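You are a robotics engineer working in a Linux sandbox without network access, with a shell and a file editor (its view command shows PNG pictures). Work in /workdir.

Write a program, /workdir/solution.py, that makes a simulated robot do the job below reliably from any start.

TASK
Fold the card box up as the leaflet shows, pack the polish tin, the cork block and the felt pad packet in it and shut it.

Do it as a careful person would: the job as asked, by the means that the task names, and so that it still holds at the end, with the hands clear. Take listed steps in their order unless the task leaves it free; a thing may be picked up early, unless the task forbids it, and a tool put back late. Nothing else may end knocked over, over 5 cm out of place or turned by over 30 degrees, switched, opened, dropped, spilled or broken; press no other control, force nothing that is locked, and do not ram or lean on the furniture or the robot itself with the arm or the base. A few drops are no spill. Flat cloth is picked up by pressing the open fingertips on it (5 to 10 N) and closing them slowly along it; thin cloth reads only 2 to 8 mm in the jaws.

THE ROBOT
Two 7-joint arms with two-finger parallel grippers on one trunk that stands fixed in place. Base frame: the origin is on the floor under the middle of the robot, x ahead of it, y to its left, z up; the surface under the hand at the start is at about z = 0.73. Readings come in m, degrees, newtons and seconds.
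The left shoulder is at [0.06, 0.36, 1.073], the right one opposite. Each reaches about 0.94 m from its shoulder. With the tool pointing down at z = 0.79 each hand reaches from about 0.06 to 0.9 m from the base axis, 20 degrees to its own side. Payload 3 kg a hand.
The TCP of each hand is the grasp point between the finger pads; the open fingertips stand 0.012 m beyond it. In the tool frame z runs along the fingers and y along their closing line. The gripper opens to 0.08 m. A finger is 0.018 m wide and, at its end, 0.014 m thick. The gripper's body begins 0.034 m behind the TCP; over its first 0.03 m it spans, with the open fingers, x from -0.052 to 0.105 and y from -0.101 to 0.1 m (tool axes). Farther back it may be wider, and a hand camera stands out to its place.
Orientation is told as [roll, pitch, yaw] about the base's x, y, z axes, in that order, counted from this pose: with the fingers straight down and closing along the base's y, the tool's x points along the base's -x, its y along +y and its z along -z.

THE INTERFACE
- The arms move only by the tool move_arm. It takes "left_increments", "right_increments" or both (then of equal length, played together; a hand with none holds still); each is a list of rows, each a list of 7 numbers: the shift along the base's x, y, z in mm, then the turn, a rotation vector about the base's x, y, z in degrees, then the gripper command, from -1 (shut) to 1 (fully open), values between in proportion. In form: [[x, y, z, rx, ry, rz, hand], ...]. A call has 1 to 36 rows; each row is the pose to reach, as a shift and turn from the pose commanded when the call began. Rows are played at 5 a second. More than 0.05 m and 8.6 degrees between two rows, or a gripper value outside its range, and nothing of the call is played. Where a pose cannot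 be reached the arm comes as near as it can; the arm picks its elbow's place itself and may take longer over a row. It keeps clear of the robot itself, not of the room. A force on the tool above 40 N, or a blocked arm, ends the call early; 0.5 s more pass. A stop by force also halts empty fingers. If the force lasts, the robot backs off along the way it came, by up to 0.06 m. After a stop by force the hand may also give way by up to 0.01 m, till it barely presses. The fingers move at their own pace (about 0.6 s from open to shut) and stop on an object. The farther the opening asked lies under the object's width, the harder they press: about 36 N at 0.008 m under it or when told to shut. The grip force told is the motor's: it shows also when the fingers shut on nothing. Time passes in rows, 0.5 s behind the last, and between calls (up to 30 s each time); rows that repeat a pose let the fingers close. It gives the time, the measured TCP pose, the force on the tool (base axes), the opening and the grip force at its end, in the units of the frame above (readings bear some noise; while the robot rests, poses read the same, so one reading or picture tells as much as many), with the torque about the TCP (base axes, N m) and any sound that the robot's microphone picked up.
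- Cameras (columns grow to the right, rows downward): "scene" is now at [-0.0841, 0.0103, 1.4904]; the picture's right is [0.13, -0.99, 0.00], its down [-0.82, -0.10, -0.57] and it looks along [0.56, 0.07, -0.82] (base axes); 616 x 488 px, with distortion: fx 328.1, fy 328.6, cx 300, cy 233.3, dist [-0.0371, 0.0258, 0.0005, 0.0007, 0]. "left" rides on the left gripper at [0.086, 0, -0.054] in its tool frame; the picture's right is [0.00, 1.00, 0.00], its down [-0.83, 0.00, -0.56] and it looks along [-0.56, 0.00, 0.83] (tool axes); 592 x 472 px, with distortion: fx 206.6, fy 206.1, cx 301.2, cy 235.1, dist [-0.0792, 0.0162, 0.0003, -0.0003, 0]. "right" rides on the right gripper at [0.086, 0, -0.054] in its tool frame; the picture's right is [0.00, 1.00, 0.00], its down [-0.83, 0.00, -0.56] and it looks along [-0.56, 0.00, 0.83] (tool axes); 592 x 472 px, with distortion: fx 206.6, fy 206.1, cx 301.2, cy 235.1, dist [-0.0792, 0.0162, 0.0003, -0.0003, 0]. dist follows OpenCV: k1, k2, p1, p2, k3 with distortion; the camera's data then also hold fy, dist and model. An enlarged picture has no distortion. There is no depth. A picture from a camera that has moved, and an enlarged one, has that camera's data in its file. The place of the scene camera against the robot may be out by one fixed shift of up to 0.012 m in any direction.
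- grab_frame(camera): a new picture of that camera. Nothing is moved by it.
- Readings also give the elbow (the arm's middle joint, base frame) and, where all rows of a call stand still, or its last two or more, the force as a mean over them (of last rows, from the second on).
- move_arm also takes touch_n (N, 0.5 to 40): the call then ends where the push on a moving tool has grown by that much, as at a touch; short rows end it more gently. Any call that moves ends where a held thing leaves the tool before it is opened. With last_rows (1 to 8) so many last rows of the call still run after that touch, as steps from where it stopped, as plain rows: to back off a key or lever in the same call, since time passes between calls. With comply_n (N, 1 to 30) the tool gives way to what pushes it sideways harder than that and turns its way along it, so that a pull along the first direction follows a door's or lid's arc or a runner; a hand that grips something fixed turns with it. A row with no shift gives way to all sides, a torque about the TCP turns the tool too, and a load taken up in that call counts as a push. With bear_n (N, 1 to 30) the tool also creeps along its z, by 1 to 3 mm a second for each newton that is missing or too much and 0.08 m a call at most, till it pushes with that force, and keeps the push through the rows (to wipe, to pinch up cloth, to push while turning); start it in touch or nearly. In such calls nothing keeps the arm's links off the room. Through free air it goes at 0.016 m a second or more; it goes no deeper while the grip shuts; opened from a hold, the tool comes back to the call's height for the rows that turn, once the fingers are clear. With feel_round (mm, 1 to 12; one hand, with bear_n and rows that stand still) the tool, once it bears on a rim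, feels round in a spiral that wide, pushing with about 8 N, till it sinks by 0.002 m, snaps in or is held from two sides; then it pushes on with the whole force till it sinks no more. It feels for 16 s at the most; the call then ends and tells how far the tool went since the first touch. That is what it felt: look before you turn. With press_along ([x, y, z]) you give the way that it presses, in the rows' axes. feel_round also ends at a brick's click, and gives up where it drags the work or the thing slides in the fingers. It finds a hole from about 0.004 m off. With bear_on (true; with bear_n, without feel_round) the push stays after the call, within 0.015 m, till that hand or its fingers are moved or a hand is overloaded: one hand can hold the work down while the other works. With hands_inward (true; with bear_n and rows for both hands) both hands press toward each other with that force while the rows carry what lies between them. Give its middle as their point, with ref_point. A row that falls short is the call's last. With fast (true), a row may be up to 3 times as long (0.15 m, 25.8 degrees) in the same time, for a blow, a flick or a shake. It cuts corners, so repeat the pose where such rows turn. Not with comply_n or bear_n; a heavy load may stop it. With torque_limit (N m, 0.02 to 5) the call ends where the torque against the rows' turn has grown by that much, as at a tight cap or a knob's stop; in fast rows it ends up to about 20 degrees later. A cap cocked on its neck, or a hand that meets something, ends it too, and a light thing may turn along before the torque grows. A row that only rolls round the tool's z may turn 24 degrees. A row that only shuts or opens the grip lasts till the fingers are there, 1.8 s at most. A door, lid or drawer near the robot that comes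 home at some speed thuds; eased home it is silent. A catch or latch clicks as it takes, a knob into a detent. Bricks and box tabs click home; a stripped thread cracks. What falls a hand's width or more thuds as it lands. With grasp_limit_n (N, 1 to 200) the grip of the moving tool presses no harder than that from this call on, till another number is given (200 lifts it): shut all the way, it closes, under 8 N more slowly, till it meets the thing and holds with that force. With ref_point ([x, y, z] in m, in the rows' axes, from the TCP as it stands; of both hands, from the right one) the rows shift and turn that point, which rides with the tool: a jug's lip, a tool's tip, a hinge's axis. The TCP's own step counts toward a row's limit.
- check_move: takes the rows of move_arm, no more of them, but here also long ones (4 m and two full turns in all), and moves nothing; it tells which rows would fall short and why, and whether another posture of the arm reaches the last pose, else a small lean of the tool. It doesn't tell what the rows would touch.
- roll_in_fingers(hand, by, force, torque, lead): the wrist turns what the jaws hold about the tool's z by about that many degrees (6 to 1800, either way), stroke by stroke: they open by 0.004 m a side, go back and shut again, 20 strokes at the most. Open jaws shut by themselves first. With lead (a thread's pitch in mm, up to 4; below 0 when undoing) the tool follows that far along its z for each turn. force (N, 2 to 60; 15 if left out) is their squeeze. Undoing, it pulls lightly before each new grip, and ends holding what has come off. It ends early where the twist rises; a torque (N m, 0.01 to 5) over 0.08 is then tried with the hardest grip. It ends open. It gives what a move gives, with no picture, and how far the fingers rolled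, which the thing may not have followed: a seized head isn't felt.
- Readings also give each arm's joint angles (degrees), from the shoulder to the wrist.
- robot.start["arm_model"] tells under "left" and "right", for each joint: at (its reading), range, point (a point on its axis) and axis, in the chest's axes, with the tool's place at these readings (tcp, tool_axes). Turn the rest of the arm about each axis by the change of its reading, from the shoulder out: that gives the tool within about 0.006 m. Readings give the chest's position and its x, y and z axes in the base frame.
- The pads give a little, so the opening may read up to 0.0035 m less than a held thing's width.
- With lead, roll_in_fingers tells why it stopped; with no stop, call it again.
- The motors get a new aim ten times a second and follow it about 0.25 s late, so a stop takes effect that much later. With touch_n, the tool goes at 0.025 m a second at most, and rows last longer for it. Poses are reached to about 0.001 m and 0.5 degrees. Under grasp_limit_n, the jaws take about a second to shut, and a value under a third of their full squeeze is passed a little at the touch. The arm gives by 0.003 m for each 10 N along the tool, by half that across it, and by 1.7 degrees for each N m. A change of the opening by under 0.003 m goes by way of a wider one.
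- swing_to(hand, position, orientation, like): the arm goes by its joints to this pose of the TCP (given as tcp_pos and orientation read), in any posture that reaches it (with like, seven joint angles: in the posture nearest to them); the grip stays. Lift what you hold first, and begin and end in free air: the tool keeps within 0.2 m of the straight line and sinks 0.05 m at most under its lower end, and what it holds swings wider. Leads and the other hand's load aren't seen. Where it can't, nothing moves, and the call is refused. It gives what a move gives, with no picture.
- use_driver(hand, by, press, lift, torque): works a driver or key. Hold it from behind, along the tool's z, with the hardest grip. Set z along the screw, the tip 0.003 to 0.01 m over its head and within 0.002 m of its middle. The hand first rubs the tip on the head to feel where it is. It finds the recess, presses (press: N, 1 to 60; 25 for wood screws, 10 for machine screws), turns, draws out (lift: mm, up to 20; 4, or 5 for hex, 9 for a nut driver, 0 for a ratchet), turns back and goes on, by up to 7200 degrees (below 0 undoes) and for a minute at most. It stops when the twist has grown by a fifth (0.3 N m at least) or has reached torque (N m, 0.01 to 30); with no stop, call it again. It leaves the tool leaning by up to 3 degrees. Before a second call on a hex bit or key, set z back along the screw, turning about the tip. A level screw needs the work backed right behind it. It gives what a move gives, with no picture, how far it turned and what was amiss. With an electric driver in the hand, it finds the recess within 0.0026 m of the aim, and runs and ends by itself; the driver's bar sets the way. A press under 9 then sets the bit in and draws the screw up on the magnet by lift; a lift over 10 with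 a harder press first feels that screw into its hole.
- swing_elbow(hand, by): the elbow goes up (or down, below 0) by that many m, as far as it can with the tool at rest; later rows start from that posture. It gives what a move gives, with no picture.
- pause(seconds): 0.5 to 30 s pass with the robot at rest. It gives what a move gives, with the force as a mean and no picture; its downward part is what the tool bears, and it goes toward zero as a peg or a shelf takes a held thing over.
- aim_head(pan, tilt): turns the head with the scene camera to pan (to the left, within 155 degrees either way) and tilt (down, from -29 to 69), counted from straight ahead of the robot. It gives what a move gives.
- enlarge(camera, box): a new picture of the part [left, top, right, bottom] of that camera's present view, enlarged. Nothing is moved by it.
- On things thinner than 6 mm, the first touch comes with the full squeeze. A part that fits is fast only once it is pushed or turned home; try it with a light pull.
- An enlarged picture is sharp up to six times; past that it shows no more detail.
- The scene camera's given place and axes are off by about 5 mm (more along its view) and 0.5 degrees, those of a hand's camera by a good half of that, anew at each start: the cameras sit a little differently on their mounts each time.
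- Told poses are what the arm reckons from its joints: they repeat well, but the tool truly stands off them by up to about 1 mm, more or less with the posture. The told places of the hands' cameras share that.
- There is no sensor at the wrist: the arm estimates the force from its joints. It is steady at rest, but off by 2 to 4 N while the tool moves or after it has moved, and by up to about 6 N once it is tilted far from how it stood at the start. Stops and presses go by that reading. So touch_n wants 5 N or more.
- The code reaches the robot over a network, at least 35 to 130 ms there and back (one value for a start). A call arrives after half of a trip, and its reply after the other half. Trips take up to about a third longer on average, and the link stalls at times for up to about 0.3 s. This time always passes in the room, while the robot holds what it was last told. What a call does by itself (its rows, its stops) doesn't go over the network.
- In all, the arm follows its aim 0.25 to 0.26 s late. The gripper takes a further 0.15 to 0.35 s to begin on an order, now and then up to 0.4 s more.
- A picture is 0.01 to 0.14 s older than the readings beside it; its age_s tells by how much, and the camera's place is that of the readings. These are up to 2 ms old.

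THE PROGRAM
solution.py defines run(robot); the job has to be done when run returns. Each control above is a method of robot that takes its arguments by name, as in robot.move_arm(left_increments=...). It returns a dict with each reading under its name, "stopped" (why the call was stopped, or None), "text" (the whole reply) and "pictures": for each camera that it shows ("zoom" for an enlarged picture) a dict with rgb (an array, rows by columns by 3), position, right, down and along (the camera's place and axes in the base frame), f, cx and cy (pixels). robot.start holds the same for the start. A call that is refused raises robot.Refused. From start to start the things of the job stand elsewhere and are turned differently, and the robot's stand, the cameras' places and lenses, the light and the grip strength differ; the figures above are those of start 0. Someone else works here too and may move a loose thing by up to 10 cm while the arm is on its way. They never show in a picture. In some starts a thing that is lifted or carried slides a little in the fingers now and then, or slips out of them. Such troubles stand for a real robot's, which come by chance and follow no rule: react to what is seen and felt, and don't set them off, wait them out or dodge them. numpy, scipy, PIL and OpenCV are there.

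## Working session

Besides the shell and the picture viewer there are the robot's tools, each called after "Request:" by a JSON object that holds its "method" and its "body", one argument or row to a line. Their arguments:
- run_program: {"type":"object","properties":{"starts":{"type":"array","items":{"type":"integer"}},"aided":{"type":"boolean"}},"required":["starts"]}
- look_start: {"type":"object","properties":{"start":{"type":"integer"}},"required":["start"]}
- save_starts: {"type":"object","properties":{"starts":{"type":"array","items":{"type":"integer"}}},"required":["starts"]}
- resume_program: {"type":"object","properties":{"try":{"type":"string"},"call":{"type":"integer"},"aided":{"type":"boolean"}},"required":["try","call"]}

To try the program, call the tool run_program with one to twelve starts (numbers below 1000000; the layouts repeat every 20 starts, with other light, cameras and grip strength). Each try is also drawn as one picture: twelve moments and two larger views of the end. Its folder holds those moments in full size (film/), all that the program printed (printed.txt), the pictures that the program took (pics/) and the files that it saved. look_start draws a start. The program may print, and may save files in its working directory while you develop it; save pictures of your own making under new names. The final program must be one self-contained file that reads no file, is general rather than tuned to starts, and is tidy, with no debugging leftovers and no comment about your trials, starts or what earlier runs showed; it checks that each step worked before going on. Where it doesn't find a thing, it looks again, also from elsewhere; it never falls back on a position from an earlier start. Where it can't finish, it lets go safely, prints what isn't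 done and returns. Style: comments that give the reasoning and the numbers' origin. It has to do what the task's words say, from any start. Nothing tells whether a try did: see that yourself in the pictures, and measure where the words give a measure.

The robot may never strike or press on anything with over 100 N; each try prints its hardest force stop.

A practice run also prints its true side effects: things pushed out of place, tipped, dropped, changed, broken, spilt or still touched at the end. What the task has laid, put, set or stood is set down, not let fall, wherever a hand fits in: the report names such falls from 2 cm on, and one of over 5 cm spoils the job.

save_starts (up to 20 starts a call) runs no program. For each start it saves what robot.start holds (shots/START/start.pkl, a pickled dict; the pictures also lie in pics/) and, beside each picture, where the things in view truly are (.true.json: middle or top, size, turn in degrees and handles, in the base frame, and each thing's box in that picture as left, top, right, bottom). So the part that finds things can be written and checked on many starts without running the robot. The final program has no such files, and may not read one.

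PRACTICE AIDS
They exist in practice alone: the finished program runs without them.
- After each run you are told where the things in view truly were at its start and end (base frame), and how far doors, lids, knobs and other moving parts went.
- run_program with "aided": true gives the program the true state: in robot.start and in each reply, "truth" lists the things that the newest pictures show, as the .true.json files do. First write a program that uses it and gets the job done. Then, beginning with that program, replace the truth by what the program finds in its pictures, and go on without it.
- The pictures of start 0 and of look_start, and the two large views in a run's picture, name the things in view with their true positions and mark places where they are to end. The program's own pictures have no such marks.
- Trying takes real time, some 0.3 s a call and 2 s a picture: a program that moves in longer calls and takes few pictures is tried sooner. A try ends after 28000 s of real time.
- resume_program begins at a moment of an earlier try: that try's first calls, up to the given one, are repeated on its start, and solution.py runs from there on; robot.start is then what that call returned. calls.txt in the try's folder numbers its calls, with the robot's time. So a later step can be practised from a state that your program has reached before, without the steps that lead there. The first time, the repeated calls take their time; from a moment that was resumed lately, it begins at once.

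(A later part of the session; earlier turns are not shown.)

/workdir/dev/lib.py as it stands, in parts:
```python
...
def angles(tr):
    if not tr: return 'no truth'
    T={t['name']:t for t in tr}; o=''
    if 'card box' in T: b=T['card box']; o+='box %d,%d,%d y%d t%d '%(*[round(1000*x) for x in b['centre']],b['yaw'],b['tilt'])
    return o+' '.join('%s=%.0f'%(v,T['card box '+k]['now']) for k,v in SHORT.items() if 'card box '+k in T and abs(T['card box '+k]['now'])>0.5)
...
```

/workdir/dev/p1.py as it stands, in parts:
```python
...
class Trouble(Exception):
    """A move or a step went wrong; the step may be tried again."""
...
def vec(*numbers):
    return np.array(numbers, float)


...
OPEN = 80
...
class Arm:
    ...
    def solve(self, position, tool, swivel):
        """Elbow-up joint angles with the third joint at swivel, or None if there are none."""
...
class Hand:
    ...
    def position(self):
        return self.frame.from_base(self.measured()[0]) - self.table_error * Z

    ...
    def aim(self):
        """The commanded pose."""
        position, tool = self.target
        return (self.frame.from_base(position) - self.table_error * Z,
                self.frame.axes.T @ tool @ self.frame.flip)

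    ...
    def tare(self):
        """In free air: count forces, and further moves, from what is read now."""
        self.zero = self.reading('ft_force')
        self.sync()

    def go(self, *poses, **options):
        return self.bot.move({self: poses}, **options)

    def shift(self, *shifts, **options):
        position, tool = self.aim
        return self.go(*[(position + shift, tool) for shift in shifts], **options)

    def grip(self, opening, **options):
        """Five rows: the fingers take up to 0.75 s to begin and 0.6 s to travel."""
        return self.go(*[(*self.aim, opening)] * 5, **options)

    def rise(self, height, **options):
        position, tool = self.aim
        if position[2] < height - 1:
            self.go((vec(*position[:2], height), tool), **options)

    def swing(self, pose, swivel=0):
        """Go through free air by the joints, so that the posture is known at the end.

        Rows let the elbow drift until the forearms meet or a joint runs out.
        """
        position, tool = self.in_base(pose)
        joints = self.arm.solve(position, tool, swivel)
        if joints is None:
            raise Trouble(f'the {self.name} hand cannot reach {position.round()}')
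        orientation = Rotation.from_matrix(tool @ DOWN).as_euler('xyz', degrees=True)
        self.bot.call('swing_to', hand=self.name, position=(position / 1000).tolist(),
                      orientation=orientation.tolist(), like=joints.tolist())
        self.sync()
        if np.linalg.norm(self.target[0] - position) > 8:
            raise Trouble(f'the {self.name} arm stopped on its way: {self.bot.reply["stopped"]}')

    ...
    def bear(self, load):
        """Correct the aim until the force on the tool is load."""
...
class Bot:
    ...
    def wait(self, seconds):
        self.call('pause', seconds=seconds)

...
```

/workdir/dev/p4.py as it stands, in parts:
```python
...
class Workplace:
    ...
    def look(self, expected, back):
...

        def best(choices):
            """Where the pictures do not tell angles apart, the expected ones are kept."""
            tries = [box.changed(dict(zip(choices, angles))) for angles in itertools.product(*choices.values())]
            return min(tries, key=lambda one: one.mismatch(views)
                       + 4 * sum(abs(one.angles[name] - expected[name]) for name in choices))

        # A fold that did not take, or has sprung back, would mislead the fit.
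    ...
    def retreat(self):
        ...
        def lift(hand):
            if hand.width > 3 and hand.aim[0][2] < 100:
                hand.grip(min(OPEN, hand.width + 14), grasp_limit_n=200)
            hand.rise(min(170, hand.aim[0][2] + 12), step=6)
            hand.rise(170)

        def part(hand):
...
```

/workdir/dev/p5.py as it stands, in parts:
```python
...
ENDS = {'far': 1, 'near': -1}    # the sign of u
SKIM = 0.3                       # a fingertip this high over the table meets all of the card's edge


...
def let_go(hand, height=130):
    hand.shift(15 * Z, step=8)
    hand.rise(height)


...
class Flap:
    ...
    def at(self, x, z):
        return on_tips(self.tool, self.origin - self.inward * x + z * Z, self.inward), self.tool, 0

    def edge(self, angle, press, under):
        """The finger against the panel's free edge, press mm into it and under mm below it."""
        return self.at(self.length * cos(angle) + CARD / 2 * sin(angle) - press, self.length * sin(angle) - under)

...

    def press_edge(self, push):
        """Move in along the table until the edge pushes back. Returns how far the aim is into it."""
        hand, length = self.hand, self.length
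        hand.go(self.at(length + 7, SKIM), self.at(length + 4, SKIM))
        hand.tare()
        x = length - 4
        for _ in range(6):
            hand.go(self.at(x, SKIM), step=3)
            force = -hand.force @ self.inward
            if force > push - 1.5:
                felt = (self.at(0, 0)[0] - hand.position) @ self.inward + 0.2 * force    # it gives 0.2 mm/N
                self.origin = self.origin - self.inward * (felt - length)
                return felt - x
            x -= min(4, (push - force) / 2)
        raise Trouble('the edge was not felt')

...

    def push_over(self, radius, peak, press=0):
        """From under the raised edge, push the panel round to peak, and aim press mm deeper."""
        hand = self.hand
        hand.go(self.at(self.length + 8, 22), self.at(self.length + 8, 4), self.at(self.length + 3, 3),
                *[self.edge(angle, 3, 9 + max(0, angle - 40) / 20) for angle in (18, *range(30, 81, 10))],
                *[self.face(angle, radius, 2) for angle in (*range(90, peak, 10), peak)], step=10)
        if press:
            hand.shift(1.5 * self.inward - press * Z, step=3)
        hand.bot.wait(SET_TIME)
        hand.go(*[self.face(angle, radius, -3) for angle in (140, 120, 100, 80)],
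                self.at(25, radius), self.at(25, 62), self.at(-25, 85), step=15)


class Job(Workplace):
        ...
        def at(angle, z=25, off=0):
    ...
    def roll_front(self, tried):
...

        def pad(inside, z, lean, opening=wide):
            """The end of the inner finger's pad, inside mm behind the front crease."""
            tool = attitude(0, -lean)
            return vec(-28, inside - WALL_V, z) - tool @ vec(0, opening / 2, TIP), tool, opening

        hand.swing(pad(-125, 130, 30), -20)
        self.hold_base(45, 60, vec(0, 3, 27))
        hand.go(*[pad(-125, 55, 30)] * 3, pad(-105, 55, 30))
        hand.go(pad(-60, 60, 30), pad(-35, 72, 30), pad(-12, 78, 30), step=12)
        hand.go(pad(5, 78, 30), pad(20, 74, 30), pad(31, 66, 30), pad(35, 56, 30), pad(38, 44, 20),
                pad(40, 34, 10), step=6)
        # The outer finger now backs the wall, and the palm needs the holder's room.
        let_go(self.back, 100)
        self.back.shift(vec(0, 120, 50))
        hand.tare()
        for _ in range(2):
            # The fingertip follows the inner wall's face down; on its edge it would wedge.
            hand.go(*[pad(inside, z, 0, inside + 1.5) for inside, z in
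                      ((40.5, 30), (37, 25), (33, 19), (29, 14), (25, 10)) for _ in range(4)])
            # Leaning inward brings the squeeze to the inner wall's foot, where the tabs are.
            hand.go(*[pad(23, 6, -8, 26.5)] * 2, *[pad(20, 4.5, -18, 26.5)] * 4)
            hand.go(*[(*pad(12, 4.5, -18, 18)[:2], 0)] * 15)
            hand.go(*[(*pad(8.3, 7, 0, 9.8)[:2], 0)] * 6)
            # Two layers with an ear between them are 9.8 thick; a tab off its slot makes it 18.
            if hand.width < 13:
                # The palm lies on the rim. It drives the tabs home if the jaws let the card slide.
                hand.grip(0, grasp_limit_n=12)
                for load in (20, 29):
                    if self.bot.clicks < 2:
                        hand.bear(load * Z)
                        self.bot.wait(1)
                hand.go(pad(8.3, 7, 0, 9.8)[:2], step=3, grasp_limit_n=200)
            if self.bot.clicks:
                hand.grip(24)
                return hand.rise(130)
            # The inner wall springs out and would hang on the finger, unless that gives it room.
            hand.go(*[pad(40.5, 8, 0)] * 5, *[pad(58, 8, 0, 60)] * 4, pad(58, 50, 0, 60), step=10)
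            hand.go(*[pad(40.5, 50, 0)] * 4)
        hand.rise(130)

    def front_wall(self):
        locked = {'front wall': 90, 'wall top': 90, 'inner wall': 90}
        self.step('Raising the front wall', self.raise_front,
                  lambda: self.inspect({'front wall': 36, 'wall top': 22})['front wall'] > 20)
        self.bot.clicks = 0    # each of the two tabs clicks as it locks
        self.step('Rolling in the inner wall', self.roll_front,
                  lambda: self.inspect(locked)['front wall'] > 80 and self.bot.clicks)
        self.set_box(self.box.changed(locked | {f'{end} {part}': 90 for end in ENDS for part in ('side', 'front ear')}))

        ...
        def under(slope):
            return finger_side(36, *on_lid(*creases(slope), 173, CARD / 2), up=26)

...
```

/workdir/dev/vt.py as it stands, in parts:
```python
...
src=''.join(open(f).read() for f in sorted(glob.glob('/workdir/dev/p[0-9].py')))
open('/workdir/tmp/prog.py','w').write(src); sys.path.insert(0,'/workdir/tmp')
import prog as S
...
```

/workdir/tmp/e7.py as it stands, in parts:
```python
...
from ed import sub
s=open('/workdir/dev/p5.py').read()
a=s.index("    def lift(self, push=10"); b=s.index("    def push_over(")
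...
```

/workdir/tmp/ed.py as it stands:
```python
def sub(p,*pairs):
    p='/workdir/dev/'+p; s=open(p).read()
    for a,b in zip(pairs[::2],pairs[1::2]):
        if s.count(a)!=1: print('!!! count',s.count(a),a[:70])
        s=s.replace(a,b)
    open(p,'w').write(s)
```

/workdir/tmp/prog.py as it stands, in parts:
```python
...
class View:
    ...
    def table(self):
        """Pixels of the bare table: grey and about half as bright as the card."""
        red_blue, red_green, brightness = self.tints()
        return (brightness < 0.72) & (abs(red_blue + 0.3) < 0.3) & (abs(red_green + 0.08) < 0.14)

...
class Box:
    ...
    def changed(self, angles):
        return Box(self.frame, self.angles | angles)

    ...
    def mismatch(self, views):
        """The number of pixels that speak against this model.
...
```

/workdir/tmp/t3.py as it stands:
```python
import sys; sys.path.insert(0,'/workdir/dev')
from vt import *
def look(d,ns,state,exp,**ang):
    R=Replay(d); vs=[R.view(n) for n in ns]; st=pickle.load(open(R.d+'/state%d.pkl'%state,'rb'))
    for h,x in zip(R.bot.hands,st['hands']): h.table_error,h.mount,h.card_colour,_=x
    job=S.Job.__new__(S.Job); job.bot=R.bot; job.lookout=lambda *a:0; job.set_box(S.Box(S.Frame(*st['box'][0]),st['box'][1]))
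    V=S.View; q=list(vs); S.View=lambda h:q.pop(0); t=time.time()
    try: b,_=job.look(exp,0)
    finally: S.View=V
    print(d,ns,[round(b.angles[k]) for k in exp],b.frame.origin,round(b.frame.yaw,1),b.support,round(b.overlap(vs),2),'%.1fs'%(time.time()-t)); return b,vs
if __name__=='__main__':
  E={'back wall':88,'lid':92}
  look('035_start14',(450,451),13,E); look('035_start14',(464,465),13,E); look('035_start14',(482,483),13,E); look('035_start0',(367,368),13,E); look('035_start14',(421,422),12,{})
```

View /workdir/runs/036_start1/film.png

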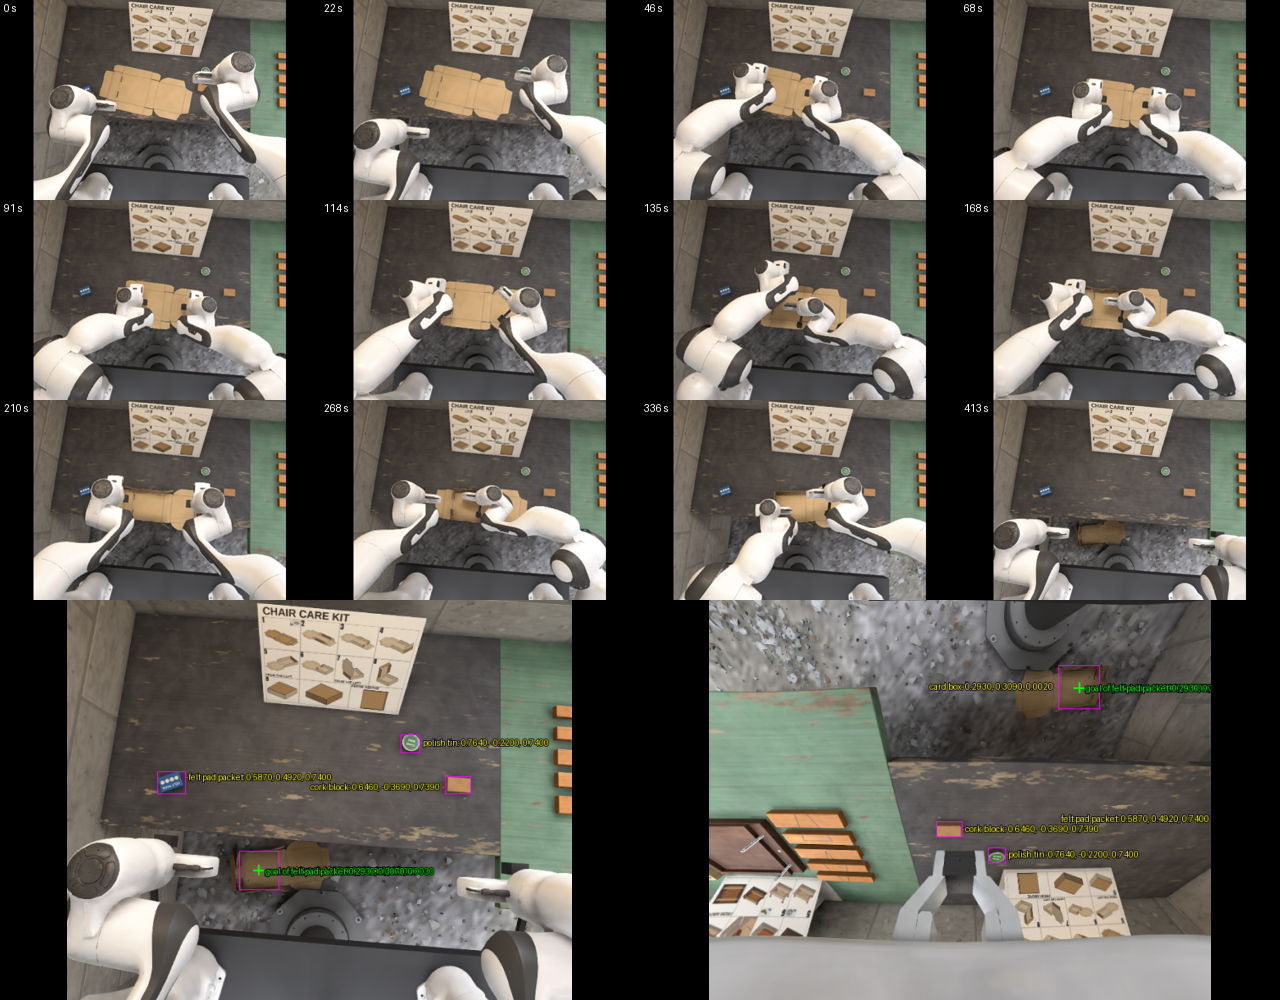

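```bash
cd /workdir && grep -h '^== 2' runs/03[3-6]*/log.txt | sed 's/array([^)]*)//g'; for r in 035_start0 035_start1 035_start14 035_start2 034_start1 034_start14; do echo $r; grep -h 'roll_front' runs/$r/log.txt | grep -v 'hold\|let_go\|rise' | cut -c1-170 | head -18; done
```

```text
== 2 the far side cpu 5  table [np.float64(-0.2), np.float64(-0.1)] mounts [, ]
== 2 the far side cpu 6  table [np.float64(0.2), np.float64(0.2)] mounts [, ]
== 2 the far side cpu 9  table [np.float64(-0.1), np.float64(0.1)] mounts [, ]
== 2 the far side t=88 [(, -0.1), (, 0.3)]
== 2 the far side t=107 [(, 0.0), (, 0.2)]
== 2 the far side t=136 [(, -0.2), (, -0.0)]
== 2 the far side t=152 [(, -0.3), (, -0.0)]
== 2 the far side t=89 [(, 0.1), (, 0.0)]
== 2 the far side t=105 [(, 0.4), (, 0.4)]
== 2 the far side t=168 [(, -0.2), (, 0.1)]
== 2 the far side t=108 [(, -0.5), (, 0.1)]
== 2 the far side t=77 [(, -0.1), (, 0.2)]
== 2 the far side t=108 [(, 0.1), (, 0.1)]
== 2 the far side t=126 [(, -0.0), (, -0.0)]
== 2 the far side t=98 [(, -0.5), (, -0.0)]
035_start0
161 swin roll_front/front_wall R(370,-342,129.7) F 1,2,0|-1,0,-1  
166  roll_front R(368,-323,56.3) F -1,4,26|-2,-2,-1  
167  roll_front R(369,-229,79.4) F 0,3,27|-2,-2,-1  iw=2 wt=21 fw=82 Lfe=88 Rfe=89 Ls=85
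168  roll_front R(369,-176,45.2) F 2,2,26|-1,-2,5  iw=21 wt=92 Lfe=94 fw=91 Rs=90 Rfe=94 Ls=90
171  roll_front L(440,69,150.1) F 2,-1,1|-1,0,2  iw=19 wt=95 Lfe=93 fw=90 Rfe=93
172  roll_front R(369,-174,22.2) F 2,-1,0|-2,-1,6  box=398,-103,y0,t0 iw=38 Lfe=92 fw=91 wt=98 Rfe=92
173  roll_front R(371,-180,22.6) F 2,0,-1|1,2,7  box=399,-101,y0,t1 iw=71 wt=89 bw=1
174  roll_front R(370,-185,20.7) F 2,0,1|-3,-1,10  box=399,-97,y0,t0 Lfe=90 fw=90 iw=107 wt=74 Rfe=90 bw=0
175  roll_front R(370,-188,19.7) F 2,-1,0|1,2,9  box=399,-100,y0,t0 iw=106
176  grip/roll_front R(370,-189,19.5) F 2,-1,1|-1,2,9  iw=105 wt=76
177  bear/roll_front R(370,-188,17.9) F 3,-1,0|-4,-2,21 heard: click, click iw=100 wt=81
178  bear/roll_front R(370,-189,17.4) F 3,-1,0|0,-4,29  iw=97 wt=84
179  bear/roll_front R(370,-188,17.4) F 3,0,0|-2,0,20  iw=96 wt=85
180 paus roll_front/front_wall L(440,69,150.2) R(370,-188,17.3) F 4,0,0|-4,-1,26  iw=95 wt=86
181  roll_front R(370,-188,17.8) F 4,0,1|0,1,2  
182  grip/roll_front R(370,-188,17.9) F 3,1,1|0,1,1  fw=89 iw=94 wt=85
035_start1
177 swin roll_front/front_wall L(503,348,129.9) F -1,-1,-1|2,1,-1  
184  roll_front L(503,328,56.6) F 1,0,0|2,-1,24  
185  roll_front L(501,235,79.4) F 0,0,-1|3,0,26  iw=4 wt=32 Ls=82 fw=76 Rfe=88 Lfe=87 Rs=85
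186  roll_front L(501,182,45.7) F -2,2,4|3,0,25  iw=51 wt=64 fw=91 Rfe=95 Ls=86 Lfe=95 Rs=86
189  roll_front R(565,-65,150.0) F -3,0,4|3,1,-2  box=525,107,y178,t0 iw=51 wt=66 fw=90
190  roll_front L(500,180,21.9) F -2,1,4|2,2,-1  box=525,107,y179,t0 iw=52 fw=88 Rfe=90 wt=85 Lfe=90 Rs=89 Ls=89
191  roll_front L(501,186,23.1) F -2,-3,7|2,1,-1  box=526,105,y178,t1 iw=75 fw=90 wt=86 bw=1
192  roll_front L(501,191,21.4) F -2,-2,7|1,1,-1  box=527,103,y179,t0 iw=110 wt=70 Ls=88 bw=0
193  roll_front L(501,195,20.3) F -2,0,4|1,1,-1  box=527,106,y179,t0
194  grip/roll_front L(501,195,20.3) F -3,1,5|1,1,-1  
195  bear/roll_front L(501,195,18.7) F -7,3,16|1,0,-1  iw=106 wt=74
196  bear/roll_front L(502,195,17.9) F -4,1,22|1,0,-1 heard: click, click iw=100 wt=80 Ls=89
197 paus roll_front/front_wall L(502,195,17.8) R(565,-65,150.3) F -4,2,23|1,0,-1  
198  roll_front L(500,195,18.8) F -3,1,1|2,0,-1  box=525,106,y179,t0
199  grip/roll_front L(501,195,19.4) F -2,1,-1|2,0,-1  box=526,106,y179,t0
035_start14
232 swin roll_front/front_wall R(501,-350,130.1) F 0,1,1|-2,2,-2  
237  roll_front R(501,-329,55.5) F 1,5,26|-3,2,0  
238  roll_front R(500,-236,78.4) F 1,3,25|-2,0,-3  iw=3 wt=28 fw=79 Lfe=88 Rs=83 Rfe=88
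239  roll_front R(502,-185,46.8) F 0,2,24|-2,-6,11  iw=61 wt=53 Lfe=97 fw=91 Rs=85 Rfe=96
242  roll_front L(569,62,150.1) F -1,1,-1|-5,-1,2  box=528,-107,y0,t0 iw=59 wt=60 fw=90
243  roll_front R(501,-180,21.4) F -1,1,0|-2,-1,4  box=528,-107,y1,t0 iw=69 Lfe=89 fw=87 wt=68 Rfe=89 Ls=87 Rs=87
244  roll_front R(501,-187,21.9) F 0,1,-2|-3,2,10  box=528,-105,y1,t0 iw=100 fw=91 Lfe=91 wt=66 Rfe=92 Ls=88 Rs=88
245  roll_front R(501,-192,21.1) F 0,0,0|-1,1,7  box=528,-104,y1,t0 fw=90 iw=113 Lfe=90 wt=67 Rfe=90
246  roll_front R(501,-196,20.3) F 0,0,-1|-5,-1,11  box=528,-107,y0,t0 iw=116 wt=64
247  grip/roll_front R(501,-196,20.3) F 0,0,-1|-2,0,6  
248  bear/roll_front R(501,-196,19.4) F 0,0,-1|-4,-3,20  iw=115 wt=65
249  bear/roll_front R(501,-196,19.2) F -1,1,-1|-4,-2,24  iw=114 wt=66
250 paus roll_front/front_wall L(569,62,150.2) R(501,-196,19.0) F -1,0,0|-5,-2,22  iw=112 wt=67
251  bear/roll_front R(501,-196,17.5) F -1,1,-1|-4,-2,33 heard: click, click box=528,-107,y0,t1 iw=100 wt=80 Ls=89 Rs=89 bw=-1
252 paus roll_front/front_wall L(569,63,150.3) R(501,-196,17.5) F -1,1,-1|-3,-2,31  wt=81
253  roll_front R(500,-197,18.4) F -1,0,0|0,0,0  box=527,-108,y0,t0
254  grip/roll_front R(500,-197,18.5) F -1,0,0|1,1,1  box=527,-108,y1,t0 iw=99 wt=80 bw=0
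035_start2
180 swin roll_front/front_wall R(505,-348,130.6) F 0,-1,0|0,-2,2  
186  roll_front R(505,-327,55.2) F -3,2,28|-2,-2,0  
187  roll_front R(501,-234,77.7) F -3,2,29|-1,-3,0  iw=2 wt=19 fw=84 Lfe=89 Rfe=88
188  roll_front R(501,-181,46.1) F -2,2,29|0,-7,7  iw=68 wt=48 Lfe=97 fw=91 Rs=84 Rfe=94
191  roll_front L(563,66,149.3) F -1,-3,-1|2,-2,2  iw=71 wt=49 Lfe=93 fw=90
192  roll_front R(500,-178,21.2) F 0,-2,0|-2,-2,4  box=527,-104,y2,t0 iw=85 Lfe=89 fw=87 wt=48 Rfe=89 Rs=86
193  roll_front R(501,-184,23.7) F 1,-2,0|2,1,9  box=527,-106,y2,t1 Lfe=92 iw=109 fw=91 wt=36 Rfe=92 bw=1
194  roll_front R(502,-187,22.1) F 1,-2,0|4,1,9  box=528,-110,y3,t1 Lfe=91 iw=111 wt=35 Rfe=91
195  roll_front R(501,-195,20.7) F 0,-2,0|2,-4,9  box=526,-112,y2,t9 fw=90 Lfe=90 iw=120 wt=38 Rfe=90 Ls=87 lid=-2 bw=-3 Rs=87
196  roll_front R(501,-185,21.3) F -1,-2,-1|1,-1,5  box=528,-98,y1,t0 Lfe=88 fw=78 iw=92 wt=22 Rfe=88 Rs=86 bw=0 lid=0
197  roll_front R(501,-188,21.4) F 0,-2,-1|2,2,11  box=528,-100,y2,t0 iw=98 wt=15
198  roll_front R(501,-194,20.4) F 2,-1,-1|4,-1,8  box=527,-101,y2,t12 fw=72 iw=100 wt=16 Rfe=87 lid=-1 bw=-3
199  roll_front R(500,-185,21.2) F 0,-1,0|2,-1,6  box=527,-98,y2,t0 fw=79 iw=92 wt=21 Rfe=88 bw=0 lid=0
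200  roll_front R(501,-189,21.2) F 0,-2,0|0,0,8  box=527,-101,y2,t0 fw=78 iw=99 wt=15
201  roll_front R(501,-194,20.4) F 0,-1,0|2,-1,8  box=526,-102,y3,t11 fw=72 iw=100 Rfe=87 lid=-1 bw=-2
202  roll_front R(500,-190,134.1) F -1,0,0|0,-2,1  box=526,-89,y2,t0 iw=68 wt=25 Lfe=86 fw=52 Rfe=84 bw=0 lid=0
207 swin roll_front/front_wall R(503,-255,144.2) F 0,-1,0|0,-1,0  
213  roll_front R(500,-193,32.2) F 1,2,24|0,-2,-1  
034_start1
178 swin roll_front/front_wall L(505,346,129.7) F -1,-2,1|0,1,-1  
183  roll_front L(504,327,55.9) F -1,0,-1|0,-2,23  
184  roll_front L(502,233,79.1) F -2,0,-1|1,-2,22  iw=3 wt=26 Ls=84 fw=79 Rfe=88 Lfe=88
185  roll_front L(501,180,46.2) F 1,1,8|2,-3,22  iw=42 wt=72 Rfe=95 fw=91 Ls=87 Lfe=95 Rs=87
188  roll_front R(565,-67,151.0) F 0,-2,3|2,1,-1  wt=75 fw=90
189  roll_front L(500,178,19.2) F -2,0,3|2,0,-2  iw=40 Rfe=91 wt=97 Lfe=91 Rs=90 Ls=90
190  roll_front L(502,183,25.0) F -2,-3,11|2,1,0  box=529,104,y178,t2 Rfe=92 iw=67 fw=91 wt=91 Lfe=92 bw=2
191  roll_front L(502,190,22.1) F -4,1,10|1,1,-1  box=529,101,y178,t0 Rfe=90 fw=90 iw=110 wt=71 Lfe=90 bw=0
192  roll_front L(502,193,20.9) F -1,-1,6|1,1,-1  box=529,104,y178,t0 iw=109
193  grip/roll_front L(502,192,21.4) F 0,-2,3|2,2,-1  box=529,110,y178,t0 iw=92 fw=88 wt=70
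195  grip/roll_front L(501,193,80.8) F -3,1,0|2,0,0  box=528,104,y178,t1 fw=90 iw=108 wt=72 bw=-2 lid=-2
034_start14
211 swin roll_front/front_wall R(510,-352,130.1) F 1,-1,0|-4,1,-2  
217  roll_front R(509,-332,55.1) F 0,3,26|-2,2,-2  
218  roll_front R(507,-239,78.9) F -1,2,27|-4,0,-2  iw=3 wt=21 Rs=84 fw=81 Lfe=88 Rfe=88
219  roll_front R(506,-186,45.7) F 0,1,26|-2,-4,6  iw=46 wt=69 fw=91 Lfe=95 Rs=87 Rfe=95 Ls=87
222  roll_front L(568,62,149.5) F 1,1,-1|-1,1,2  wt=71 fw=90
223  roll_front R(505,-183,19.0) F 1,-1,-1|-1,-1,5  box=529,-110,y2,t0 iw=44 fw=88 Lfe=90 wt=94 Rfe=90 Ls=90 Rs=90
224  roll_front R(507,-189,24.0) F -1,0,-1|0,3,11  box=530,-109,y2,t1 iw=74 fw=91 Lfe=92 wt=87 Rfe=92 bw=1
225  roll_front R(506,-195,20.8) F 0,1,-1|-1,2,9  box=530,-106,y2,t0 fw=90 iw=109 Lfe=90 wt=71 Rfe=90 bw=0
226  roll_front R(506,-198,19.8) F -1,-1,0|0,3,5  box=529,-109,y2,t0 iw=110
227  grip/roll_front R(506,-198,18.6) F 0,0,0|-1,2,6  box=529,-113,y2,t0 fw=89 iw=92 wt=74
229  grip/roll_front R(506,-199,79.4) F 0,0,0|-2,0,0  box=529,-110,y2,t0 fw=90 iw=110 wt=70 bw=-2 lid=-2
252 swin roll_front/front_wall R(510,-352,129.8) F -1,0,0|-2,2,-1  box=522,-264,y6,t12 wt=62 iw=82 bw=-1 lid=0
267 swin roll_front/front_wall R(477,-349,130.1) F 0,1,-2|-4,3,-2  
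274  roll_front R(478,-357,68.3) F 0,0,5|-4,-2,2  STOP row 5 (right hand): F passed its limit at 40 N (the readings are from after the stop) box=520,-258,y6,t0 Lfe=86 iw=
```

```bash
cd /workdir
cat > tmp/e8.py <<'E'
import sys; sys.path.insert(0,'/workdir/tmp')
from ed import sub
s=open('/workdir/dev/p5.py').read()
a=s.index("    def press_edge("); b=s.index("    def push_over(")
s=s[:a]+'''    def press_edge(self, push, low):
        """Move in just over the table until the edge pushes back. Returns how far the aim is into it."""
        hand, length = self.hand, self.length
        hand.go(self.at(length + 8, 3), self.at(length + 7, low + 0.7), self.at(length + 4, low))
        hand.tare()
        x = length - 4
        for _ in range(6):
            hand.go(self.at(x, low), step=3)
            force = -hand.force @ self.inward
            if force > push - 1.5:
                felt = (self.at(0, 0)[0] - hand.position) @ self.inward + 0.2 * force    # it gives 0.2 mm/N
                self.origin = self.origin - self.inward * (felt - length)
                return felt - x
            x -= min(4, (push - force) / 2)
        raise Trouble('the edge was not felt')

    def lift(self, pushes=(11, 14, 17), second=None):
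        """Raise the edge by friction until the panel stays up far enough for a finger to get under.

        The finger's end holds it up to about 30 degrees, so this takes two strokes.
        If the edge slips off in the first, it is taken harder and lower.
        """
        hand, length = self.hand, self.length
        hand.go(self.at(length + 8, 50), self.at(length + 8, 8))
        for push, low in zip(pushes, (0.6, 0.3, 0.1)):
            press = self.press_edge(push, low)
            hand.go(*[self.edge(angle, press + more, 0) for angle, more in
                      ((8, 1), (16, 2), (23, 3), *[(30, 3)] * 8)], step=15)
            slipped = -hand.force @ self.inward < 3.5
            hand.go(self.at(length + 8, 0.45 * length), self.at(length + 8, 6), self.at(length + 8, 2))
            if not slipped:
                break
        stroke = second(press) if second else [
            self.edge(angle, share * press, under) for angle, share, under in
            ((10, 1, 2), (18, 1, 4), (26, 1, 5), (34, 0.9, 6), (43, 0.7, 6), (52, 0.6, 6))]
        hand.go(*[self.at(length - x, 0.8) for x in (-2, 3, press, press)], *stroke, step=12)

'''+s[b:]
a=s.index("        hand.go(*[pad(-125, 55, 30)] * 3"); b=s.index("    def front_wall(")
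s=s[:a]+'''        hand.go(*[pad(-125, 55, 30)] * 3, pad(-105, 55, 30))
        hand.go(pad(-60, 60, 30), pad(-35, 72, 30), pad(-12, 78, 30), step=12)
        # The two creases of the top lie only 7 apart and yield alike. A push close to them
        # bends the outer one first, which later lets the tabs reach down into their slots.
        hand.go(pad(5, 78, 30), pad(11, 66, 30), pad(16, 58, 30), pad(21, 52, 30), pad(23, 42, 30), step=5)
        self.bot.wait(2)
        hand.go(pad(30, 44, 25), pad(37, 42, 18), pad(40, 34, 10), step=6)
        # The outer finger now backs the wall, and the palm needs the holder's room.
        let_go(self.back, 100)
        self.back.shift(vec(0, 120, 50))
        hand.tare()
        # The fingertip follows the inner wall's face down; on its edge it would wedge.
        hand.go(*[pad(inside, z, 0, inside + 1.5) for inside, z in
                  ((40.5, 30), (37, 25), (33, 19), (29, 14), (25, 10)) for _ in range(4)])
        for _ in range(3):
            # Leaning inward brings the squeeze to the inner wall's foot, where the tabs are.
            hand.go(*[pad(23, 6, -8, 26.5)] * 2, *[pad(20, 4.5, -18, 26.5)] * 4)
            hand.go(*[(*pad(12, 4.5, -18, 18)[:2], 0)] * 15)
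            hand.go(*[(*pad(8.3, 7, 0, 9.8)[:2], 0)] * 6)
            # Two layers with an ear between them are 9.8 thick; a tab off its slot makes it 18.
            if hand.width < 13:
                # The palm lies on the rim. It drives the tabs home if the jaws let the card slide.
                hand.grip(0, grasp_limit_n=11)
                for load in (20, 28, 31, 31):
                    if self.bot.clicks < 2:
                        hand.bear(load * Z)
                        self.bot.wait(2)
                hand.go(pad(8.3, 7, 0, 9.8)[:2], step=3, grasp_limit_n=200)
            hand.grip(26.5)
            if self.bot.clicks:
                break
        else:
            hand.grip(OPEN)    # else the springy strip hangs between the fingers
        hand.rise(130)

'''+s[b:]
open('/workdir/dev/p5.py','w').write(s)
sub('p5.py',"SKIM = 0.3                       # a fingertip this high over the table meets all of the card's edge\n","")
sub('p1.py',"""        joints = self.arm.solve(position, tool, swivel)
        if joints is None:
            raise Trouble(f'the {self.name} hand cannot reach {position.round()}')
""","""        for change in (0, -15, 15, -30, 30):
            joints = self.arm.solve(position, tool, swivel + change)
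            if joints is not None:
                break
        else:
            raise Trouble(f'the {self.name} hand cannot reach {position.round()}')
""")
sub('p4.py',"""            if hand.width > 3 and hand.aim[0][2] < 100:
                hand.grip(min(OPEN, hand.width + 14), grasp_limit_n=200)
            hand.rise(min(170, hand.aim[0][2] + 12), step=6)
            hand.rise(170)
""","""            holds = hand.width > 3 and hand.aim[0][2] < 100
            if holds:
                hand.grip(min(OPEN, hand.width + 14), grasp_limit_n=200)
            hand.rise(min(170, hand.aim[0][2] + 12), step=6)
            if holds:    # springy card may still hang between the fingers
                hand.rise(55)
                hand.grip(OPEN)
            hand.rise(170)
""",
'''            """Where the pictures do not tell angles apart, the expected ones are kept."""
            tries = [box.changed(dict(zip(choices, angles))) for angles in itertools.product(*choices.values())]
            return min(tries, key=lambda one: one.mismatch(views)
                       + 4 * sum(abs(one.angles[name] - expected[name]) for name in choices))
''','''            tries = [box.changed(dict(zip(choices, angles))) for angles in itertools.product(*choices.values())]
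            return min(tries, key=lambda one: one.mismatch(views) + sum(doubt(one, name) for name in choices))
''','''        def best(choices):
''','''        def doubt(one, name):
            """Where the pictures do not tell, the expected angle wins, and after it the former one."""
            angle = one.angles[name]
            return min(4 * abs(angle - expected[name]), 4 * abs(angle - self.box.angles[name]) + 60)

        def best(choices):
''')
E
python3 tmp/e8.py; dev/mk.sh; cat tmp/ev.py; cat dev/vt.py
```

```text
import sys,re; sys.path.insert(0,'/workdir/dev')
from vt import *
from multiprocessing import Pool
cv2.setNumThreads(1)
def names(m):
    f,n=('right','left') if m>0 else ('left','right')
    d={'front wall':'front wall','wall top':'wall top','inner wall':'inner wall','back wall':'back wall','lid':'lid','flap':'lid flap'}
    for e,s in(('far',f),('near',n)):
        for a,b in(('side','side'),('front ear','front ear'),('back ear','back ear'),('wing','lid wing')): d[e+' '+a]=s+' '+b
    return d
def job(a):
    d,ns,stage,k=a
    R=Replay(d); vs=[R.view(n) for n in ns]; st=pickle.load(open(R.d+'/state%d.pkl'%stage,'rb'))
    for h,x in zip(R.bot.hands,st['hands']): h.table_error,h.mount,h.card_colour,_=x
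    T={**vs[0].truth,**vs[1].truth}; m=st['box'][0][3]; T2={n[9:]:t for n,t in T.items()}
    tr={a:T2[b]['now'] for a,b in names(m).items() if b in T2}; c=T['card box']
    nom={}
    if stage>=3: nom|={'far side':88,'far front ear':-28,'far back ear':-28}
    if stage>=4: nom|={'near side':88,'near front ear':-28,'near back ear':-28}
    if stage>=5: nom|={'far front ear':84,'near front ear':84}
    if stage>=6: nom|={'front wall':90,'wall top':90,'inner wall':90,'far front ear':90,'near front ear':90,'far side':90,'near side':90}
    if stage>=7: nom|={'far back ear':84,'near back ear':84}
    e={2:'far',3:'near'}.get(stage)
    exp={2:{f'{e} side':88,f'{e} front ear':-28,f'{e} back ear':-28},4:{'far front ear':84,'near front ear':84},5:{'front wall':37,'wall top':21} if k==0 else {'front wall':90,'wall top':90},6:{'far back ear':84,'near back ear':84},7:{'back wall':25,'lid':8},8:{'flap':86,'far wing':98,'near wing':98,'back wall':22,'lid':6}}[2 if stage==3 else stage]
    if stage==5 and k: nom|={'front wall':37,'wall top':21}; exp['inner wall']=90
    if stage==8: nom|={'back wall':25,'lid':12}
    j=S.Job.__new__(S.Job); j.bot=R.bot; j.lookout=lambda *a:None
    j.set_box(S.Box(S.Frame(1000*c['centre'][0]+4,1000*c['centre'][1]-4,(c['yaw']+90)%180-90+1,m),nom))
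    S.View_=S.View; q=list(vs); V=S.View; S.View=lambda h:q.pop(0)
    try: b,_=j.look(exp,0)
    finally: S.View=V
    return '%s %d %s d=%s n%d o%.2f '%(d[4:],stage,ns[0],np.round([b.frame.x-1000*c['centre'][0],b.frame.y-1000*c['centre'][1],(b.frame.yaw-c['yaw']+90)%180-90],1),b.support,b.overlap(vs))+' '.join('%.0f/%.0f'%(b.angles[n],tr.get(n,999)) for n in exp)
J=[]
for d in sys.argv[1:]:
    L=open('/workdir/runs/%s/log.txt'%d).read().split('\n'); stage=0
    for i,l in enumerate(L):
        if l.startswith('=='): stage=int(l.split()[1]); k=0
        if 'LOOK' in l and ' grab' in L[i-1] and ' grab' in L[i-2] and 2<=stage<=8: J.append((d,(int(L[i-2].split()[0]),int(L[i-1].split()[0])),stage,k)); k+=1
with Pool(4) as p:
    for r in p.map(job,sorted(J,key=lambda a:a[2])): print(r)
# offline helpers: load the parts, fake a robot from a saved start
import sys,pickle,json,glob,time,numpy as np,cv2,types
np.set_printoptions(precision=1,suppress=True,linewidth=200)
src=''.join(open(f).read() for f in sorted(glob.glob('/workdir/dev/p[0-9].py')))
open('/workdir/tmp/prog.py','w').write(src); sys.path.insert(0,'/workdir/tmp')
import prog as S
def truth(i):
    T={}
    for c in ('scene','left','right'):
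        for t in json.load(open(f'/workdir/shots/{i%20}/pics/000_{c}.true.json'))['things']: T[t['name']]=t
    return T
def shot(i):
    d=pickle.load(open(f'/workdir/shots/{i}/start.pkl','rb'))
    bot=S.Bot(types.SimpleNamespace(start=d))
    return bot,[S.View(h,d['pictures'][h.name]) for h in bot.hands]
def draw(v,box=None,sc=1):
    im=v.rgb.clip(0,255).astype('u1')[...,::-1].copy(); im[~v.clear]//=2
    im=cv2.resize(im,None,fx=sc,fy=sc,interpolation=cv2.INTER_CUBIC)
    if box is not None:
        pn,pt,n,px=box.edges(v,3)
        for p in v.project(box.place(S.RIM_PANEL,S.RIM_POINT+[0,0,3])): cv2.circle(im,tuple(np.int32((p+.5)*sc)),0,(255,0,0),-1)
        for p in px: cv2.circle(im,tuple(np.int32((p+.5)*sc)),1 if sc>1 else 0,(0,0,255),-1)
    return im
def mont(ims,cols,sc=1,out='/workdir/tmp/m.png'):
    ims=[cv2.resize(i,None,fx=sc,fy=sc,interpolation=cv2.INTER_AREA) for i in ims]
    while len(ims)%cols: ims.append(ims[0]*0)
    cv2.imwrite(out,np.vstack([np.hstack(ims[i:i+cols]) for i in range(0,len(ims),cols)]))
class Replay:
    """views of a run folder"""
    def __init__(s,d):
        s.d=d if '/' in d else glob.glob('/workdir/runs/'+d)[0]; s.files=sorted(glob.glob(s.d+'/v*.pkl'),key=lambda f:int(f.split('/v')[-1][:-4])); s.bot=None
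    def view(s,f):
        if isinstance(f,int): f=s.d+'/v%03d.pkl'%f
        r=pickle.load(open(f,'rb')); r['pic']['rgb']=cv2.imdecode(r['pic']['rgb'],1)
        if s.bot is None:
            st=dict(r['reply']); st['arm_model']=r['model'] or pickle.load(open('/workdir/shots/18/start.pkl','rb'))['arm_model']; s.bot=S.Bot(types.SimpleNamespace(start=st))
        s.bot.reply=r['reply']; v=S.View(getattr(s.bot,r['cam']),r['pic']); v.truth={t['name']:t for t in r['truth'] or []}; v.n=f.split('/v')[-1][:-4]; return v
    def views(s,n=None): return [s.view(f) for f in s.files[:n]]
```

```bash
cd /workdir && timeout 550 python3 tmp/ev.py 036_start14 036_start2 036_start0 035_start0 035_start1 035_start14 035_start2 2>&1 | cut -c1-120; python3 tmp/t3.py
```

```text
start14 2 138 d=[-0.   0.9 -0.3] n348 o1.00 -1/0 2/0 2/0
start14 2 155 d=[-0.5  1.4 -0.4] n334 o1.00 -1/999 1/0 2/0
start14 2 173 d=[-0.6  0.8 -0.3] n342 o1.00 -1/999 1/0 2/0
start2 2 109 d=[-0.8  1.5  0.5] n348 o0.98 0/0 1/0 1/999
start2 2 127 d=[-1.   1.4  0.6] n344 o0.98 0/999 0/0 1/999
start2 2 145 d=[-0.6  0.7  0.4] n346 o0.98 1/999 0/0 1/999
start0 2 95 d=[1.  1.1 0.5] n336 o1.00 86/84 -11/-11 -11/999
start0 2 97 d=[ 0.5  1.2 -0.1] n351 o1.00 91/90 -34/-34 -35/999
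start1 2 113 d=[-0.4 -0.3  0.4] n336 o1.00 86/85 -14/-14 -15/999
start14 2 168 d=[-0.4  1.1  0.1] n334 o1.00 87/86 -18/-19 -19/-19
start2 2 113 d=[-1.1  1.2  0. ] n326 o0.98 86/85 -14/-14 -14/999
start0 3 123 d=[ 0.7  1.  -0.3] n259 o0.99 90/999 -31/-31 -32/999
start0 3 121 d=[-0.   0.8  0.2] n269 o0.99 91/89 -30/-31 -31/999
start1 3 138 d=[ 0.6 -1.2 -0.5] n295 o0.99 90/89 -32/-32 -32/999
start14 3 193 d=[-0.2  1.4 -0.2] n269 o0.99 90/89 -30/-30 -31/999
start2 3 138 d=[-0.6  1.   0. ] n261 o0.98 90/999 -29/-30 -31/999
start0 4 142 d=[ 0.4  0.8 -0.3] n233 o0.99 83/84 83/86
start0 4 139 d=[0.  0.4 0.2] n302 o1.00 83/86 83/85
start1 4 156 d=[-0.  -0.2  0.6] n239 o0.99 83/84 84/85
start14 4 211 d=[-0.8  1.6 -0.2] n238 o1.00 83/84 83/86
start2 4 157 d=[-0.2  0.6  0.1] n238 o0.98 77/84 83/87
start0 5 164 d=[0.6 1.  0.5] n236 o1.00 35/38 8/1
start0 5 172 d=[0.5 1.2 0.5] n224 o1.00 36/38 12/1 -5/1
start0 5 180 d=[0.6 1.  0.5] n229 o1.00 36/38 12/1 -5/1
start0 5 188 d=[0.5 1.  0.5] n226 o1.00 35/38 12/1 -5/1
start0 5 159 d=[ 0.4  0.4 -0.2] n311 o1.00 37/38 21/17
start0 5 186 d=[-0.1  0.5 -0.2] n239 o0.99 88/89 90/85 90/94
start1 5 175 d=[-0.5 -0.3 -0. ] n260 o0.99 34/34 27/25
start1 5 203 d=[-0.6 -0.6  0.1] n190 o0.98 91/90 96/80 90/100
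start14 5 230 d=[-0.9  1.7  0.3] n269 o0.99 33/34 25/22
start14 5 258 d=[-0.1  1.1 -0.4] n256 o0.99 87/90 90/80 90/99
start2 5 178 d=[-1.1  1.6 -0.2] n268 o0.99 37/39 18/15
start2 5 205 d=[-0.5  1.5  0.4] n462 o0.99 52/52 7/25 84/68
start2 5 231 d=[0.1 1.3 0.8] n350 o0.99 51/51 8/24 78/67
start2 5 256 d=[0.4 1.4 0.7] n460 o0.99 51/52 9/25 82/68
start0 6 205 d=[ 0.3  0.4 -0.1] n305 o0.99 85/999 84/999
start1 6 221 d=[-0.  -1.  -0.1] n243 o0.98 84/999 83/999
start14 6 276 d=[0.4 1.6 0.6] n315 o1.00 84/85 84/999
start0 7 224 d=[ 0.6 -0.2 -0.2] n284 o0.99 23/999 13/11
start1 7 238 d=[ 0.2 -0.5  0.2] n223 o0.97 29/999 7/6
start14 7 294 d=[-0.5  0.4  0.4] n292 o0.99 26/28 12/8
start0 8 274 d=[0.8 0.2 0.5] n304 o0.99 72/84 100/99 100/98 18/999 8/7
start0 8 292 d=[ 0.2  0.2 -0.3] n302 o0.99 75/91 100/99 100/98 18/999 7/7
start1 8 290 d=[ 0.2 -0.5 -0. ] n258 o0.98 80/84 0/0 -1/-1 20/999 4/3
start1 8 328 d=[ 0.7 -0.8 -0. ] n238 o0.98 87/84 100/98 99/98 20/999 3/3
start14 8 345 d=[-0.4  0.3  0.3] n315 o1.00 69/84 98/98 99/99 19/21 7/5
start14 8 364 d=[0.3 0.  0. ] n312 o1.00 68/91 98/98 99/98 18/20 6/4
035_start14 (450, 451) [53, 58] [ 525.1 -100.6  730. ] 0.4 335 0.95 0.7s
035_start14 (464, 465) [53, 59] [ 525.1 -100.7  730. ] 0.3 339 0.98 0.7s
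035_start14 (482, 483) [53, 57] [ 528.8 -106.1  730. ] -0.9 280 0.97 0.7s
035_start0 (367, 368) [16, 10] [397.8 -98.1 730. ] -0.5 333 0.99 0.7s
035_start14 (421, 422) [] [ 524.9 -104.5  730. ] 0.1 395 0.97 0.1s
```

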